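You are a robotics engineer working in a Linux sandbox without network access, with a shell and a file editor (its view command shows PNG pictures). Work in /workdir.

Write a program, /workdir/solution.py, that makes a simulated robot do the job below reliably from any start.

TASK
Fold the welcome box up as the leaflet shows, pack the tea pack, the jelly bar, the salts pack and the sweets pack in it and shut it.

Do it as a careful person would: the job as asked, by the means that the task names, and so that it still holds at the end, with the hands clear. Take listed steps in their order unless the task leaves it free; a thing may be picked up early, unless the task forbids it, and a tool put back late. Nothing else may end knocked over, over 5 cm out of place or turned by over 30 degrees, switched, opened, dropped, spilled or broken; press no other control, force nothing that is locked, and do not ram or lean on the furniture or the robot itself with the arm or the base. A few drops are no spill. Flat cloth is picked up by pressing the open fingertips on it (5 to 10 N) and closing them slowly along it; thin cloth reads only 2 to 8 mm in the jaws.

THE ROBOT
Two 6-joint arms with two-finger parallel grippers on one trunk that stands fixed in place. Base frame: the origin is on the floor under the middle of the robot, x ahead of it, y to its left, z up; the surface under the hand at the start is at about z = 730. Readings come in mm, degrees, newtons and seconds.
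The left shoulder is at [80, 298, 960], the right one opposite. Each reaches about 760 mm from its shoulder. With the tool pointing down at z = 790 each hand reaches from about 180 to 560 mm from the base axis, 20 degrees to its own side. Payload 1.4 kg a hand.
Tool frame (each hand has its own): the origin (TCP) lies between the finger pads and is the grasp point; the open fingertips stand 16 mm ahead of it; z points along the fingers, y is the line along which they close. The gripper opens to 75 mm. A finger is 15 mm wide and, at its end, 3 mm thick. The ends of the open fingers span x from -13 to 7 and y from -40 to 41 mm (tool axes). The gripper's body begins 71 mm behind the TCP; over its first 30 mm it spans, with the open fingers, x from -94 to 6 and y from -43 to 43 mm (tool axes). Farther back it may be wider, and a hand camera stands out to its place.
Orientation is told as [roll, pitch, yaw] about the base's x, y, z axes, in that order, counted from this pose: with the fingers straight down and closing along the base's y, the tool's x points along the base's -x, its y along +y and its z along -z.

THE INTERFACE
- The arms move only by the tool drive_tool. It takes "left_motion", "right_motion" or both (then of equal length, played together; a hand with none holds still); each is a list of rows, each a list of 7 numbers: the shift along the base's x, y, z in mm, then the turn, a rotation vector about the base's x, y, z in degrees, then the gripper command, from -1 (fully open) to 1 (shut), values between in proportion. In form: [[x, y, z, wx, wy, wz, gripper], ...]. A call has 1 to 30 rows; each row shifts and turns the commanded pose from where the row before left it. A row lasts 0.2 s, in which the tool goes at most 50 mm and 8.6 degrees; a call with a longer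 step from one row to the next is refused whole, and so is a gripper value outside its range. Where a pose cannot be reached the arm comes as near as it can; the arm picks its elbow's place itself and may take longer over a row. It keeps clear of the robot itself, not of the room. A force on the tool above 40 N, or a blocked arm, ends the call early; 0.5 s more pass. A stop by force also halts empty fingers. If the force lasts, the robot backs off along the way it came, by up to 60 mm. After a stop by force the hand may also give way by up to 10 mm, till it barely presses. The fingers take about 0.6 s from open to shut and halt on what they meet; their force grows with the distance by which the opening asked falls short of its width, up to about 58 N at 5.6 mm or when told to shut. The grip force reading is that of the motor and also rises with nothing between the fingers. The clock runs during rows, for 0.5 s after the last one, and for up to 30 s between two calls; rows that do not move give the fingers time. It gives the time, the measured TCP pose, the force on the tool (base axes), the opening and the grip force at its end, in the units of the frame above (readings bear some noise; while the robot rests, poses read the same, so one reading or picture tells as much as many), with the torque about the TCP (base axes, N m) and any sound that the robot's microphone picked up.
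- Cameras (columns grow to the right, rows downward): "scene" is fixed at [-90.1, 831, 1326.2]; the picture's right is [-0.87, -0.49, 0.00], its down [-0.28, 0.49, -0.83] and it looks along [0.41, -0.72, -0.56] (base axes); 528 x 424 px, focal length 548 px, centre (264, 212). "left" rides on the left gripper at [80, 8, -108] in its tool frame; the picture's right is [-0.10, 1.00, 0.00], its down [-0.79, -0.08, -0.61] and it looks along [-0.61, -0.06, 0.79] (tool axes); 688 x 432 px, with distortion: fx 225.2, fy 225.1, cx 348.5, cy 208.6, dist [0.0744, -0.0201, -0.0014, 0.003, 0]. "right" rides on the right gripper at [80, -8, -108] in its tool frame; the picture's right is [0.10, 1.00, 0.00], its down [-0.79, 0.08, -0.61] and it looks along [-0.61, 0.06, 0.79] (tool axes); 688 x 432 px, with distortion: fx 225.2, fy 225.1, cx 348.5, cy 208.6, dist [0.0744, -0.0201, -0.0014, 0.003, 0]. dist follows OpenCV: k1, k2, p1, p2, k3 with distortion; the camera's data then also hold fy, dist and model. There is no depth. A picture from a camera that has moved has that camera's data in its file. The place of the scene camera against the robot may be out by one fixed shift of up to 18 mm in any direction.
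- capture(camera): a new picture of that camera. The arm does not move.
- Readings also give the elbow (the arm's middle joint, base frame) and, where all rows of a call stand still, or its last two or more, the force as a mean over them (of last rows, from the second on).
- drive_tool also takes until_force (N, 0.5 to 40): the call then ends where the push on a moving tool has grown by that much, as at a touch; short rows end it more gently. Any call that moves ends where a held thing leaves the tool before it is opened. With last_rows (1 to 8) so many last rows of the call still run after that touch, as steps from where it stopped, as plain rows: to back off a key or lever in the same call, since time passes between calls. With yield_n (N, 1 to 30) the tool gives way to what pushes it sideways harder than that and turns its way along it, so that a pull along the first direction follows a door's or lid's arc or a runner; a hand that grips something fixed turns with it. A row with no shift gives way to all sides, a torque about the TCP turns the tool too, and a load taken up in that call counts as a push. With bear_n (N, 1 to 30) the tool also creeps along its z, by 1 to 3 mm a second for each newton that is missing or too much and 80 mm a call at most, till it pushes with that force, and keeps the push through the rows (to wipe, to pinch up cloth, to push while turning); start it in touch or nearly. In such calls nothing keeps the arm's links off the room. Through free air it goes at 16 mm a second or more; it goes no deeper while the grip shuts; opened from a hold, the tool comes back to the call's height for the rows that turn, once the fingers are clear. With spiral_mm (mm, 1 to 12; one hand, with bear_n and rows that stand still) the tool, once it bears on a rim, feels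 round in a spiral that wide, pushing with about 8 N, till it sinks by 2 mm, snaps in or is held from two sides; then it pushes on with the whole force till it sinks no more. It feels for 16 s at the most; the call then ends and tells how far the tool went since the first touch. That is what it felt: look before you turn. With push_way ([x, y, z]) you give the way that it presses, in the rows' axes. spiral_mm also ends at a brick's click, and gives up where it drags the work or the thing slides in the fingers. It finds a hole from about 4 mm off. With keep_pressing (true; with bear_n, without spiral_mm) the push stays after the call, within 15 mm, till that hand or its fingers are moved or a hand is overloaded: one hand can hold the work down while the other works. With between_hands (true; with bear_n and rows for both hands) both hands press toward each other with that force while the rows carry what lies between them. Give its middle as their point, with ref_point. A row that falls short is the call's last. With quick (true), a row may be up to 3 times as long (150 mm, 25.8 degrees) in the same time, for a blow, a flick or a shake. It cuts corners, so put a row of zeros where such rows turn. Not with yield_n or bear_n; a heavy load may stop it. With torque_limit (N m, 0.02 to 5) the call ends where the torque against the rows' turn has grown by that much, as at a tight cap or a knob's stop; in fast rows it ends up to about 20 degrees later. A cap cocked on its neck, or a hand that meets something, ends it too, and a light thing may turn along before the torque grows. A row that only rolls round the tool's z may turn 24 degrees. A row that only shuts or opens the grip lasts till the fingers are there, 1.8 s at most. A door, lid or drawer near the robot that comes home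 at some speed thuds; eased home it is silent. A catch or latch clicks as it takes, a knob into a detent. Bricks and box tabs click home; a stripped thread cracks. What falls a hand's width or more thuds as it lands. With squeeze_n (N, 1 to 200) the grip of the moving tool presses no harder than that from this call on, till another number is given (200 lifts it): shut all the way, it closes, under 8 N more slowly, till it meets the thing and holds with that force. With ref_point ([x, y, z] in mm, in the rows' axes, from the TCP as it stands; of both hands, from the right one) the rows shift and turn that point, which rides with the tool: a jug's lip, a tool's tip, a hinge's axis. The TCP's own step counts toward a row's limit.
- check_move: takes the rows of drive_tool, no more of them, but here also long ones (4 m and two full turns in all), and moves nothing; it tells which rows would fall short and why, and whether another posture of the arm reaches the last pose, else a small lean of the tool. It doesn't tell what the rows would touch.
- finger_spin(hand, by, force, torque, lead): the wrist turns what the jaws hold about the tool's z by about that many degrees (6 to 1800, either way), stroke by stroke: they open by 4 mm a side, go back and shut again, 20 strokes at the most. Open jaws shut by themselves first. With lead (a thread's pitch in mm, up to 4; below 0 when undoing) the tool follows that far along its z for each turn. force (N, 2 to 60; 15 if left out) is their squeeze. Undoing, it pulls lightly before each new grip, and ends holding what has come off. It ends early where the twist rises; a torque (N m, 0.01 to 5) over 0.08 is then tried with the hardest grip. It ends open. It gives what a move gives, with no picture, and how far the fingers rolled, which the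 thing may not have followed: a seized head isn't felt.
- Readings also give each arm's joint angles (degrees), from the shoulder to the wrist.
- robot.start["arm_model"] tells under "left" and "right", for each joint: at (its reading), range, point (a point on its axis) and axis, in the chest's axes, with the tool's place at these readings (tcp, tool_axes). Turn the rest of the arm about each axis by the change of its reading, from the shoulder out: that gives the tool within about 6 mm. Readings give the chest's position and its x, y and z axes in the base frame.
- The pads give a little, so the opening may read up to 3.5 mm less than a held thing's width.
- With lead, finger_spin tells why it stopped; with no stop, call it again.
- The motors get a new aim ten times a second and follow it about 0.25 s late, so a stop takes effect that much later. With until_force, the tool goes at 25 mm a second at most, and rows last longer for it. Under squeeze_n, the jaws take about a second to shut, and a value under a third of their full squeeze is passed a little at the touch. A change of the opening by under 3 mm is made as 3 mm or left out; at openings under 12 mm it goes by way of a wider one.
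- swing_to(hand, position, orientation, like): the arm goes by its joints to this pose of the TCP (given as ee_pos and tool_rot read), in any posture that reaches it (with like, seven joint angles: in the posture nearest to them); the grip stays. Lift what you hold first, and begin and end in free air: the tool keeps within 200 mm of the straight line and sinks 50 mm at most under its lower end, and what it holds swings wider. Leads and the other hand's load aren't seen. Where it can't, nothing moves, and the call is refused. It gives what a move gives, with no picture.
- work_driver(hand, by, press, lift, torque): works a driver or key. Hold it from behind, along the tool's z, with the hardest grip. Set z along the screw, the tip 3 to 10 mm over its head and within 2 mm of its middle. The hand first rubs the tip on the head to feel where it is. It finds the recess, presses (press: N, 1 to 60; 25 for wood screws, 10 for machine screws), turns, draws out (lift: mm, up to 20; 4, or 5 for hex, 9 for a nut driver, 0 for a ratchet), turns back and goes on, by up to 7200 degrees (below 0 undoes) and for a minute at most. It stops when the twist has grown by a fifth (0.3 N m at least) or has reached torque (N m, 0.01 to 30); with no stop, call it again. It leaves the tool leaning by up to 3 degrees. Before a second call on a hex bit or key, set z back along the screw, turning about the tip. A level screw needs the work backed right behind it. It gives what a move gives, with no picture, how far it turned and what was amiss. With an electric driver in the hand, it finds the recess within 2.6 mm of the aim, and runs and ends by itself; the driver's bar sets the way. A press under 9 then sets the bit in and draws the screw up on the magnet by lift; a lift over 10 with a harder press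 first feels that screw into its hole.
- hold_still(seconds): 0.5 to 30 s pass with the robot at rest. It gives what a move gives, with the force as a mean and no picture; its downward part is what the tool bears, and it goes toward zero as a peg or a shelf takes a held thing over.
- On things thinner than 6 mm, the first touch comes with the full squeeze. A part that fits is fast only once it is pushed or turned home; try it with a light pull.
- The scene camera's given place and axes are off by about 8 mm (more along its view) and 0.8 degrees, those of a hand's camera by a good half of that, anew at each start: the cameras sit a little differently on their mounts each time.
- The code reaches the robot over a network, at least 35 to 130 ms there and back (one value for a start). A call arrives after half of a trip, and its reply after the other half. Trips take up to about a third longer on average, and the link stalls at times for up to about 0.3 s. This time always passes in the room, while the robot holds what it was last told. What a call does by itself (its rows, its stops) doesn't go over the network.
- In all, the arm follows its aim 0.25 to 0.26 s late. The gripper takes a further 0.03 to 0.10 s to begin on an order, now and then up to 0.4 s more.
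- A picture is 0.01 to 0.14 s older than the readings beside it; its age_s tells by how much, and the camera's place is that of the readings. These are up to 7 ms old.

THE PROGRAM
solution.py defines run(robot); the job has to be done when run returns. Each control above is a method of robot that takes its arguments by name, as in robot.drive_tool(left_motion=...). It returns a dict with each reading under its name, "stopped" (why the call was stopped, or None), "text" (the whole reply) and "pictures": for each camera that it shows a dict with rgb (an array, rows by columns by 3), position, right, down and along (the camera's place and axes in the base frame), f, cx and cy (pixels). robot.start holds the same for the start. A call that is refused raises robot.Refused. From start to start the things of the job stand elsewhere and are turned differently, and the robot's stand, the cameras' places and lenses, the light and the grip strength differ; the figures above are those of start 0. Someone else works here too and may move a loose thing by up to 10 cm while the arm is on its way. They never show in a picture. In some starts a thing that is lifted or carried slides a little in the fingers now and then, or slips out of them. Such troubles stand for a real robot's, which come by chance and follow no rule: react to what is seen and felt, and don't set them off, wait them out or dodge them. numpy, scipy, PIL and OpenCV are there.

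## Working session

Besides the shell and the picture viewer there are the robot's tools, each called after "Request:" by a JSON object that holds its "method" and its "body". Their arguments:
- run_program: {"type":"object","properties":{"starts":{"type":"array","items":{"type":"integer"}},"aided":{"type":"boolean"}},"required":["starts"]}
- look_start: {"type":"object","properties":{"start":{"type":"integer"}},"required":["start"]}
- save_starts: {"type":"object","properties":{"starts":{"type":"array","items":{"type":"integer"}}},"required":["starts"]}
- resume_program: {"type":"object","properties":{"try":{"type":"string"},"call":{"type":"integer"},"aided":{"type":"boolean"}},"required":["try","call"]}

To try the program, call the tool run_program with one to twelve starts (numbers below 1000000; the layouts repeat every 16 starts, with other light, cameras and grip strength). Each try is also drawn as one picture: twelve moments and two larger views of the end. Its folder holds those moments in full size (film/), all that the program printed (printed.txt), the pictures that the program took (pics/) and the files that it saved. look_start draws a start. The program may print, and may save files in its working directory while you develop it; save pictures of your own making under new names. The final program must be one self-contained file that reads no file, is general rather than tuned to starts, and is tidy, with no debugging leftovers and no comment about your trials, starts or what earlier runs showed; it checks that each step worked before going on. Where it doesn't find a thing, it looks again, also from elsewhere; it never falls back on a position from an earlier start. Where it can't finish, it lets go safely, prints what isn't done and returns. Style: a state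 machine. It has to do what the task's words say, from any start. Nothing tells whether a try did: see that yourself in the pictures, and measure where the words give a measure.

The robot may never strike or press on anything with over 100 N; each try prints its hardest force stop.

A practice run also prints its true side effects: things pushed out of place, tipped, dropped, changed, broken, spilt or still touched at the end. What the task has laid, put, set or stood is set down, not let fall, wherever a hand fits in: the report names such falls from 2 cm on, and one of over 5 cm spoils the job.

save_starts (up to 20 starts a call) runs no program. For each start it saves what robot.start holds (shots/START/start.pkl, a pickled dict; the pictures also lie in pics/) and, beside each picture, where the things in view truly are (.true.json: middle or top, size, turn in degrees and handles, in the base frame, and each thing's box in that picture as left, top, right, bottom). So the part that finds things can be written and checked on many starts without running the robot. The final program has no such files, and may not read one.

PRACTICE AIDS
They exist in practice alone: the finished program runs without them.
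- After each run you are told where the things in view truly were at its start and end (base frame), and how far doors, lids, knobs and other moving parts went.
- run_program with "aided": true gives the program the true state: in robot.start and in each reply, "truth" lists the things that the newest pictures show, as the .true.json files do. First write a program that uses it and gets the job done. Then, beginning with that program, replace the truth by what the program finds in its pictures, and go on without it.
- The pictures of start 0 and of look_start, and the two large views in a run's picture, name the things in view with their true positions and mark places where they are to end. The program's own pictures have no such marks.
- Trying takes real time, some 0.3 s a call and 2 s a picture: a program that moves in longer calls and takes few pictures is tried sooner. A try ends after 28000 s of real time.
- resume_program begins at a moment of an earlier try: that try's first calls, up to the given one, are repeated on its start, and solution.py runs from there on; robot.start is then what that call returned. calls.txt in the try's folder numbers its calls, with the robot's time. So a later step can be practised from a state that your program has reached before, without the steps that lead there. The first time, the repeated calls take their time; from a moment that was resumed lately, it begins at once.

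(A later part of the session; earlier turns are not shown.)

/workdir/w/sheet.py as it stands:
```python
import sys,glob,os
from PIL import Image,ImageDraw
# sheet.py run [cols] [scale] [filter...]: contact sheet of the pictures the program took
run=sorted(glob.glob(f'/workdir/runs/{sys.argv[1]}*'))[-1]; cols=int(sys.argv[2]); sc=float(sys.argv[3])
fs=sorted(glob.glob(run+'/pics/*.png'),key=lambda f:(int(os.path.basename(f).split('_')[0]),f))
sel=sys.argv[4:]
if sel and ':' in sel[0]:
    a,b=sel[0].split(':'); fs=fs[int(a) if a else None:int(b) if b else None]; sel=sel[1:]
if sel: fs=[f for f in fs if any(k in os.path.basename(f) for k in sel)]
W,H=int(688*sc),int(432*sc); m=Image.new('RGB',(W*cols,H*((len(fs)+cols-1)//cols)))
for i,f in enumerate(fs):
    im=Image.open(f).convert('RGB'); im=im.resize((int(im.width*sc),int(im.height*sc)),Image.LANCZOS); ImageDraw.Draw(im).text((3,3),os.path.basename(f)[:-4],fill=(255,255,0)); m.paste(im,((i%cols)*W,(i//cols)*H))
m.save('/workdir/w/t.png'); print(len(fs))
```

View /workdir/w/t.png

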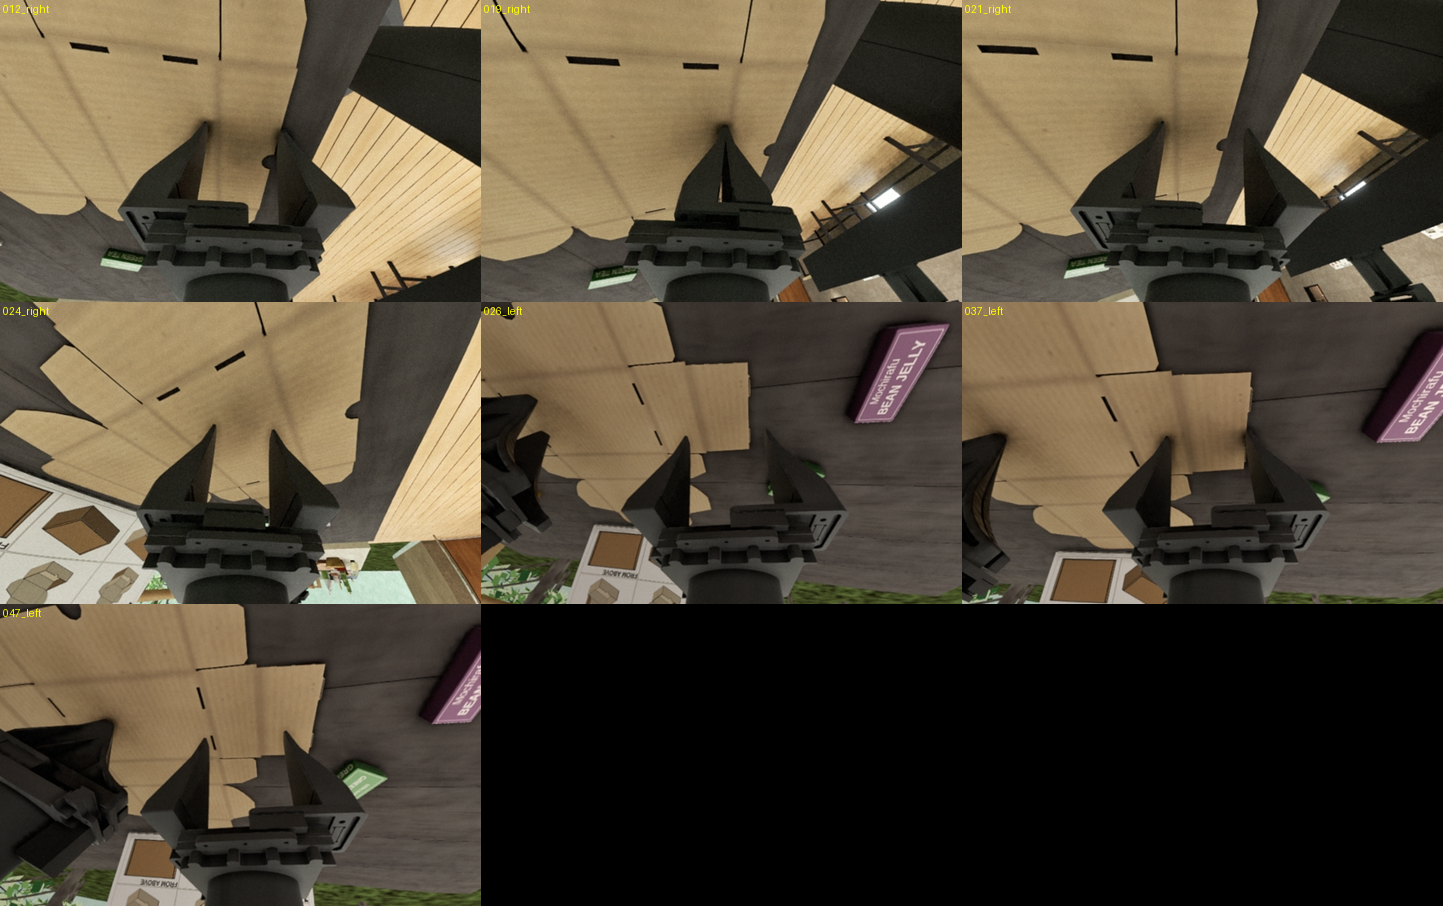

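```bash
cd /workdir; ls; ls w runs; cat w/dev.py; cat w/vis0.py; cat solution.py; cat w/show.sh
```

```text
pics
runs
shots
solution.py
start0
w
runs:
002_start0
003_start13
004_start8
005_start0
006_start0
007_start13
008_start13
009_start13
010_start13
011_start8

w:
__pycache__
dev.py
fit3.pkl
geo.py
leaf.png
scenes0.png
scenes1.png
sheet.py
show.sh
summ.py
t.png
t1.py
t2.png
t2.py
vis0.py
import numpy as np, pickle, time, os
from scipy.spatial.transform import Rotation as Rot
np.set_printoptions(precision=1,suppress=True,linewidth=160)
R0=np.diag([-1.,1,-1])
def rpy(r,p,y): return Rot.from_euler('xyz',[r,p,y],degrees=True).as_matrix()@R0
def to_rpy(R): return Rot.from_matrix(R@R0).as_euler('xyz',degrees=True)
def rv(v): return Rot.from_rotvec(np.asarray(v,float),degrees=True).as_matrix()
def lg(R): return Rot.from_matrix(R).as_rotvec(degrees=True)
def Rz(a): return rv([0,0,a])
IDX=[0,1,3,4,5,6]
class Kin:
    def __init__(s,m,chest=(0,0,960)):
        s.at=np.array(m['at'])[IDX]; s.rng=np.array(m['range'])[IDX]; s.pt=np.array(m['point'])[IDX]+chest
        s.ax=np.array(m['axis'])[IDX]; s.ax/=np.linalg.norm(s.ax,axis=1)[:,None]
        s.p=np.array(m['tcp'])+chest; s.R=Rot.from_matrix(np.array(m['tool_axes']).T).as_matrix()
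    def fk(s,q,full=False):
        R=np.eye(3);t=np.zeros(3);A=[];P=[]
        for i in range(6):
            A.append(R@s.ax[i]);P.append(R@s.pt[i]+t)
            a=s.ax[i];th=np.radians(q[i]-s.at[i]);K=np.array([[0,-a[2],a[1]],[a[2],0,-a[0]],[-a[1],a[0],0]])
            Ri=np.eye(3)+np.sin(th)*K+(1-np.cos(th))*K@K
            t=t+R@(s.pt[i]-Ri@s.pt[i]);R=R@Ri
        p=R@s.p+t;Rt=R@s.R
        if full: return p,Rt,np.array(A),np.array(P)
        return p,Rt
    def jac(s,q):
        p,R,A,P=s.fk(q,True)
        return p,R,np.vstack([np.radians(np.cross(A,p-P)).T,A.T])
    def ik(s,p,R,q=None,n=60):
        if q is None:
            b=s.pt[0]; a=np.degrees(np.arctan2(p[1]-b[1],p[0]-b[0]))*s.ax[0][2]
            q=np.array([a,45,80,50,90,0.])
        q=np.array(q,float)
        W=np.array([1,1,1,3,3,3.])
        for i in range(n):
            pp,RR,J=s.jac(q); e=np.r_[p-pp,lg(R@RR.T)]
            if np.abs(e).max()<0.02: break
            Jw=J*W[:,None]; dq=np.linalg.solve(Jw.T@Jw+0.05*np.eye(6),Jw.T@(e*W))
            dq*=min(1,20/np.abs(dq).max()); q=np.clip(q+dq,s.rng[:,0],s.rng[:,1])
        return q,np.linalg.norm(e[:3]),np.linalg.norm(e[3:])
class Dev:
    def __init__(s,robot,state=None):
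        s.r=robot; s.last=robot.start; s.log=[]; s.n=0
        s.cmd={}; s.grip={}
        if 'left_ee_pos' not in s.last: s.last=robot.hold_still(seconds=0.5)
        for h in('left','right'):
            s.cmd[h]=s.meas(h); s.grip[h]=1-2*s.last[h+'_gripper_width']/75
            if s.grip[h]>0.95: s.grip[h]=1
            s.grip[h]=float(np.clip(s.grip[h],-1,1))
        s.T={}
        s.note(robot.start)
    def note(s,r):
        for t in r.get('truth',[]): s.T[t['name'].replace('welcome box ','')]=t
    def meas(s,h): return np.array(s.last[h+'_ee_pos']),rpy(*s.last[h+'_tool_rot'])
    def rows(s,h,way,v,w):
        p,R=s.cmd[h];g=s.grip[h];out=[]
        for x in way:
            p2=np.array(x[0],float) if x[0] is not None else p;R2=x[1] if len(x)>1 and x[1] is not None else R;g2=x[2] if len(x)>2 else g
            d=p2-p;a=lg(R2@R.T);n=max(1,int(np.ceil(max(np.linalg.norm(d)/(v*.2),np.linalg.norm(a)/(w*.2))-1e-6)))
            out+=[[*(d/n),*(a/n),g2]]*n; p,R,g=p2,R2,g2
        return out
    def go(s,left=None,right=None,v=150,w=40,say=True,**kw):
        rows={h:s.rows(h,way,v,w) for h,way in(('left',left),('right',right)) if way}
        n=max(map(len,rows.values()))
        for h in rows: rows[h]+=[[0]*6+[rows[h][-1][6]]]*(n-len(rows[h]))
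        for i in range(0,n,30):
            r=s.r.drive_tool(**{h+'_motion':[[float(x) for x in q] for q in rr[i:i+30]] for h,rr in rows.items()},**kw)
            s.last=r; s.note(r); s.n+=1
            for h,rr in rows.items():
                p,R=s.cmd[h]
                for q in rr[i:i+30]: p=p+q[:3];R=rv(q[3:6])@R;s.grip[h]=q[6]
                s.cmd[h]=(p,R)
            s.log.append(dict(kind='go',cmd=dict(s.cmd),r={k:v for k,v in r.items() if k!='pictures'}))
            if r['stopped']: 
                for h in ('left','right'): s.cmd[h]=s.meas(h)
                break
        if say:
            for h in rows: s.say(h)
        return r
    def say(s,h):
        r=s.last;p,R=s.meas(h)
        o='left' if h=='right' else 'right'
        print(f"{s.n} t={r['time_s']} {h[0]}",s.where(h),'err',p-s.cmd[h][0],'F',np.array(r[h+'_contact_force']),'w',r[h+'_gripper_width'],r[h+'_grasp_force'],'oFz',r[o+'_contact_force'][2],(r['stopped'] or '')[:60],s.extra(),s.ang())
    def where(s,h): return s.meas(h)[0]
    def extra(s): return [l for l in s.last['text'].split('\n') if not l.startswith(('time','left_','right_','chest')) and 'joints allow' not in l and not l.startswith('stopped in')] or ''
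    def ang(s):
        if 'welcome box' not in s.T: return ''
        b=s.T['welcome box']; sh=lambda n:''.join(w[0] for w in n.split()).upper()
        return f"B{[round(x) for x in b['centre']]}{b['yaw']:.0f}/{b['tilt']} "+' '.join(f"{sh(t['name'][12:])}={t['now']:.0f}" for t in s.last.get('truth',[]) if 'now' in t and abs(t['now'])>0.5)
    def pic(s,cam):
        r=s.r.capture(camera=cam); s.note(r); s.n+=1; s.last={**s.last,'truth':r.get('truth',[])}
        s.log.append(dict(kind='pic',cam=cam,pic=r['pictures'][cam],r={k:v for k,v in s.last.items() if k!='pictures'},truth=r.get('truth')))
        return r['pictures'][cam]
    def box(s):
        b=s.T['welcome box']; return np.array(b['centre'],float),Rz(b['yaw']+90)
    def angles(s): 
        print('   box',s.T['welcome box']['centre'],s.T['welcome box']['yaw'],s.T['welcome box']['tilt'],{t['name'][12:]:t['now'] for t in s.last.get('truth',[]) if 'now' in t and abs(t['now'])>0.5})
    def save(s): pickle.dump(dict(log=s.log,arm_model=s.r.start.get('arm_model')),open('log.pkl','wb'))
import builtins
def quiet():
    f=open('out.txt','w',buffering=1); p=builtins.print
    builtins.print=lambda *a,**k: p(*a,**{**k,'file':f})
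import sys; sys.path.insert(0,'/workdir/w')
from dev import *
import cv2
def cam_pose(pic):
    R=np.array([pic['right'],pic['down'],pic['along']],float).T
    u,_,vt=np.linalg.svd(R); return np.array(pic['position'],float),u@vt
def proj(pic,P,pose=None):
    c,R=pose if pose is not None else cam_pose(pic)
    X=(np.asarray(P,float)-c)@R; z=np.maximum(X[...,2],1e-3); x=X[...,0]/z;y=X[...,1]/z
    if 'dist' in pic:
        k1,k2,p1,p2,k3=pic['dist']; r2=np.minimum(x*x+y*y,4); g=1+r2*(k1+r2*(k2+r2*k3))
        x,y=x*g+2*p1*x*y+p2*(r2+2*x*x),y*g+p1*(r2+2*y*y)+2*p2*x*y
    return np.stack([pic['f']*x+pic['cx'],pic.get('fy',pic['f'])*y+pic['cy']],-1)
def rect(pic,c,Rb,pose=None,s=2.5,ext=(-140,300,-240,240),z=1):
    X,Y=np.meshgrid(np.arange(ext[0],ext[1],1/s),np.arange(ext[2],ext[3],1/s))
    P=np.stack([X,Y,0*X+z],-1)@Rb.T+c
    uv=proj(pic,P,pose).astype(np.float32)
    return cv2.remap(pic['rgb'],uv[...,0],uv[...,1],cv2.INTER_CUBIC)
from scipy import ndimage as ndi
from scipy.optimize import least_squares
HALF=[(-112.7,11),(-112.7,89),(-111.5,90),(-109.5,116),(-95.5,140.5),(-61,140.5),(-56,140.5),(-56,150),(-53,150),(-50,209),(-39.5,209),(-38,210.7),(-19.5,210.7),(-18,209),(18,209),(19.5,210.7),(38,210.7),(39.5,209),(50,209),(53,150),(56,150),(56,140.5),(61,140.5),(96,140.5),(110,116),(112,90),(116,85),(117,92),(121,100),(128,109),(140,119.5),(161,132.8),(202.3,132.8),(219,85),(223,85),(223,80.3),(255,80.3),(265,77.6),(272.6,70),(275.3,60),(275.3,0.01)]
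def outline(half=None):
    h=np.array(half if half is not None else HALF,float); return np.vstack([h,(h*[1,-1])[::-1]])
def samples(poly,step=4):
    P=[];N=[]
    for a,b in zip(poly[:-1],poly[1:]):
        L=np.linalg.norm(b-a)
        if L<8: continue
        t=(b-a)/L; n=np.array([-t[1],t[0]])
        for u in np.arange(3,L-2.9,step): P.append(a+t*u);N.append(n)
    return np.array(P),np.array(N)
def cardness(rgb):
    f=rgb.astype(np.float32); return f[...,0]*1.0+f[...,1]*0.3-f[...,2]*1.0
def fit_cam(pic,c,Rb,pose=None,poly=None,rngs=(30,20,10,5,3,3),sig=(30,6)):
    P,N=samples(outline() if poly is None else poly)
    for sx in(1,-1):
        for sy in(1,-1):
            for x in(21,25,29,33,37): P=np.vstack([P,[sx*x,sy*85],[sx*x,sy*89.5]]);N=np.vstack([N,[0,sy],[0,-sy]])
    P3=np.c_[P,0*P[:,0]+1]@Rb.T+c; N3=np.c_[N,0*P[:,0]]@Rb.T
    c0,Rc0=pose or cam_pose(pic); x=np.zeros(6)
    f=pic['rgb'].astype(np.float32); g=f[...,0]; card=(f[...,0]-f[...,2]>30)&(f[...,0]>f[...,1])&(f[...,0]<1.45*f[...,1])
    H,W=g.shape
    mk=lambda x:(c0+x[:3],rv(x[3:])@Rc0)
    for rg in rngs:
        ps=mk(x); uv=proj(pic,P3,ps); T3=np.cross([0,0,1],N3); t=proj(pic,P3+T3,ps)-uv; t/=np.linalg.norm(t,axis=1)[:,None]+1e-9
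        n=np.c_[-t[:,1],t[:,0]]; n*=np.sign(((proj(pic,P3+N3,ps)-uv)*n).sum(1))[:,None]
        s=np.arange(-rg-3,rg+3.01,0.5); S=uv[:,None]+n[:,None]*s[None,:,None]
        v=ndi.map_coordinates(g,[S[...,1],S[...,0]],order=1,mode='nearest'); cd=ndi.map_coordinates(card.astype(np.float32),[S[...,1],S[...,0]],order=1)
        d=(v[:,4:-8]-v[:,8:-4])*(cd[:,:-12]>0.5)*(v[:,12:]>35)*(cd[:,12:]<.5); ss=s[6:-6]
        k=np.argmax(d*np.exp(-(ss/rg)**2/2),1); i=np.arange(len(k))
        ok=(d[i,k]>25)&(uv[:,0]>4)&(uv[:,0]<W-4)&(uv[:,1]>4)&(uv[:,1]<H-4)&(((P3-ps[0])@ps[1])[:,2]>20)
        w=np.maximum(d-0.6*d[i,k][:,None],0)*(np.abs(ss[None]-ss[k][:,None])<2.1); e=(w*ss).sum(1)/(w.sum(1)+1e-9)
        tgt=uv+n*e[:,None]
        res=lambda x:np.r_[((proj(pic,P3[ok],mk(x))-tgt[ok])*n[ok]).sum(1),x[:3]/sig[0],x[3:]/sig[1]]
        x=least_squares(res,x,loss='soft_l1' if rg>8 else 'cauchy',f_scale=max(.5,rg/8)).x
    r=res(x)[:-6]
    return mk(x),x,ok.sum(),np.median(np.abs(r))
class DevV(Dev):
    def __init__(s,robot):
        super().__init__(robot); s.E={h:(np.zeros(3),np.eye(3)) for h in('left','right')}
    def look(s,h,box=None):
        pic=s.pic(h); c,Rb=box or s.box(); p,R=s.meas(h); c0,Rc=cam_pose(pic)
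        dp,dR=s.E[h]; ps,x,n,e=fit_cam(pic,c,Rb,(p+dp+dR@(c0-p),dR@Rc),**(dict(rngs=(10,6,4,3),sig=(2,0.5)) if dp.any() else {}))
        dR=ps[1]@Rc.T; s.E[h]=(ps[0]+dR@(p-c0)-p,dR); print('   look',h,s.E[h][0],lg(dR),n,round(e,2))
    def at(s,h,tip,R,g=None,off=(0,0,16),box=None):
        c,Rb=box or s.B; Rw=Rb@R; p=c+Rb@np.array(tip,float)-Rw@np.array(off,float); dp,dR=s.E[h]
        return (p-dp,dR.T@Rw)+((g,) if g is not None else ())
    def by(s,h,d,g=None):
        p,R=s.cmd[h]; return (p+s.B[1]@np.array(d,float),R)+((g,) if g is not None else ())
    def tip(s,h,off=(0,0,16)):
        c,Rb=s.B;p,R=s.meas(h);dp,dR=s.E[h]; return Rb.T@(p+dp+dR@R@np.array(off,float)-c)
def ori(yaw,lx=0,ly=0):
    """tool down, turned by yaw, its top leaning toward +x by lx and toward +y by ly"""
    return rv([-ly,lx,0])@Rz(yaw)@R0
def touch(d,h,extra=0,dist=30,f=3):
    r=d.go(**{h:[d.by(h,(0,0,-dist))]},until_force=f,v=25)
    if extra: d.go(**{h:[d.by(h,(0,0,-extra))]})
DevV.off={'left':(0,0,16),'right':(0,0,16)}
DevV.where=lambda s,h: s.tip(h,s.off[h]) if hasattr(s,'B') else s.meas(h)[0]
def hold(d,h,f=14):
    d.go(**{h:[d.by(h,(0,0,0))]*6},bear_n=f,keep_pressing=True,push_way=[0,0,-1]); d.cmd[h]=d.meas(h)
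def gw(w): return float(np.clip(1-2*w/75,-1,1))
import sys; sys.path.insert(0,'/workdir/w')
from vis0 import *
def run(robot):
    quiet(); d=DevV(robot); d.B=d.box(); h='right'; Y=-35
    RL=ori(0,0,6); oL=(-3,37.5,16); d.off['left']=oL
    d.go(left=[d.at('left',(0,222,130),RL,-1,oL)],right=[d.at(h,(-84,Y,130),ori(90),-1)],v=200)
    d.look(h); d.look('left')
    d.go(right=[d.at(h,(-84,Y,50),ori(90),-1)]); d.B=d.box(); d.look(h)
    d.go(right=[d.at(h,(-84,Y,15),ori(90),-1)])
    touch(d,h); z=d.tip(h)[2]
    d.go(right=[d.by(h,(0,0,-28))])
    d.go(right=[d.by(h,(0,0,0),1)]*8,squeeze_n=6); d.pic(h)
    for a in (3,6,10,15,25):
        w=d.last[h+'_gripper_width']
        d.go(right=[d.at(h,(-52,Y,z-28),ori(90,a),1,(0,-w/2,16))]*2)
    d.pic(h)
    d.go(right=[d.by(h,(0,0,28),-1)]*3); d.pic(h)
    d.go(right=[d.by(h,(0,0,50))]); d.B=d.box()
    d.go(right=[d.at(h,(0,-30,60),ori(60,0,-15),1)],left=[d.at('left',(0,222,40),RL,-1,oL)]); d.look(h); d.look('left')
    d.go(right=[d.at(h,(0,-30,15),ori(60,0,-15),1)],left=[d.at('left',(0,220,15),RL,-1,oL)],squeeze_n=200)
    touch(d,h); hold(d,h,20); h='left'
    touch(d,h,3)
    for i in range(4): d.go(left=[d.by(h,(0,-10,0))],v=60)
    d.pic(h)
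    for i in range(8): d.go(left=[d.by(h,(0,-2,5))],v=60)
    d.pic(h)
    d.save()
#!/bin/bash
# show.sh [tail lines] [cols] [scale] [range] 
cd /workdir; date; r=$(ls -d runs/* | tail -1); tail -n ${1:-60} $r/out.txt | sed 's/  */ /g; s/\[ /[/g; s/ \]/]/g' | cut -c1-260; shift; [ -n "$1" ] && python3 w/sheet.py $(basename $r) "$@"
```

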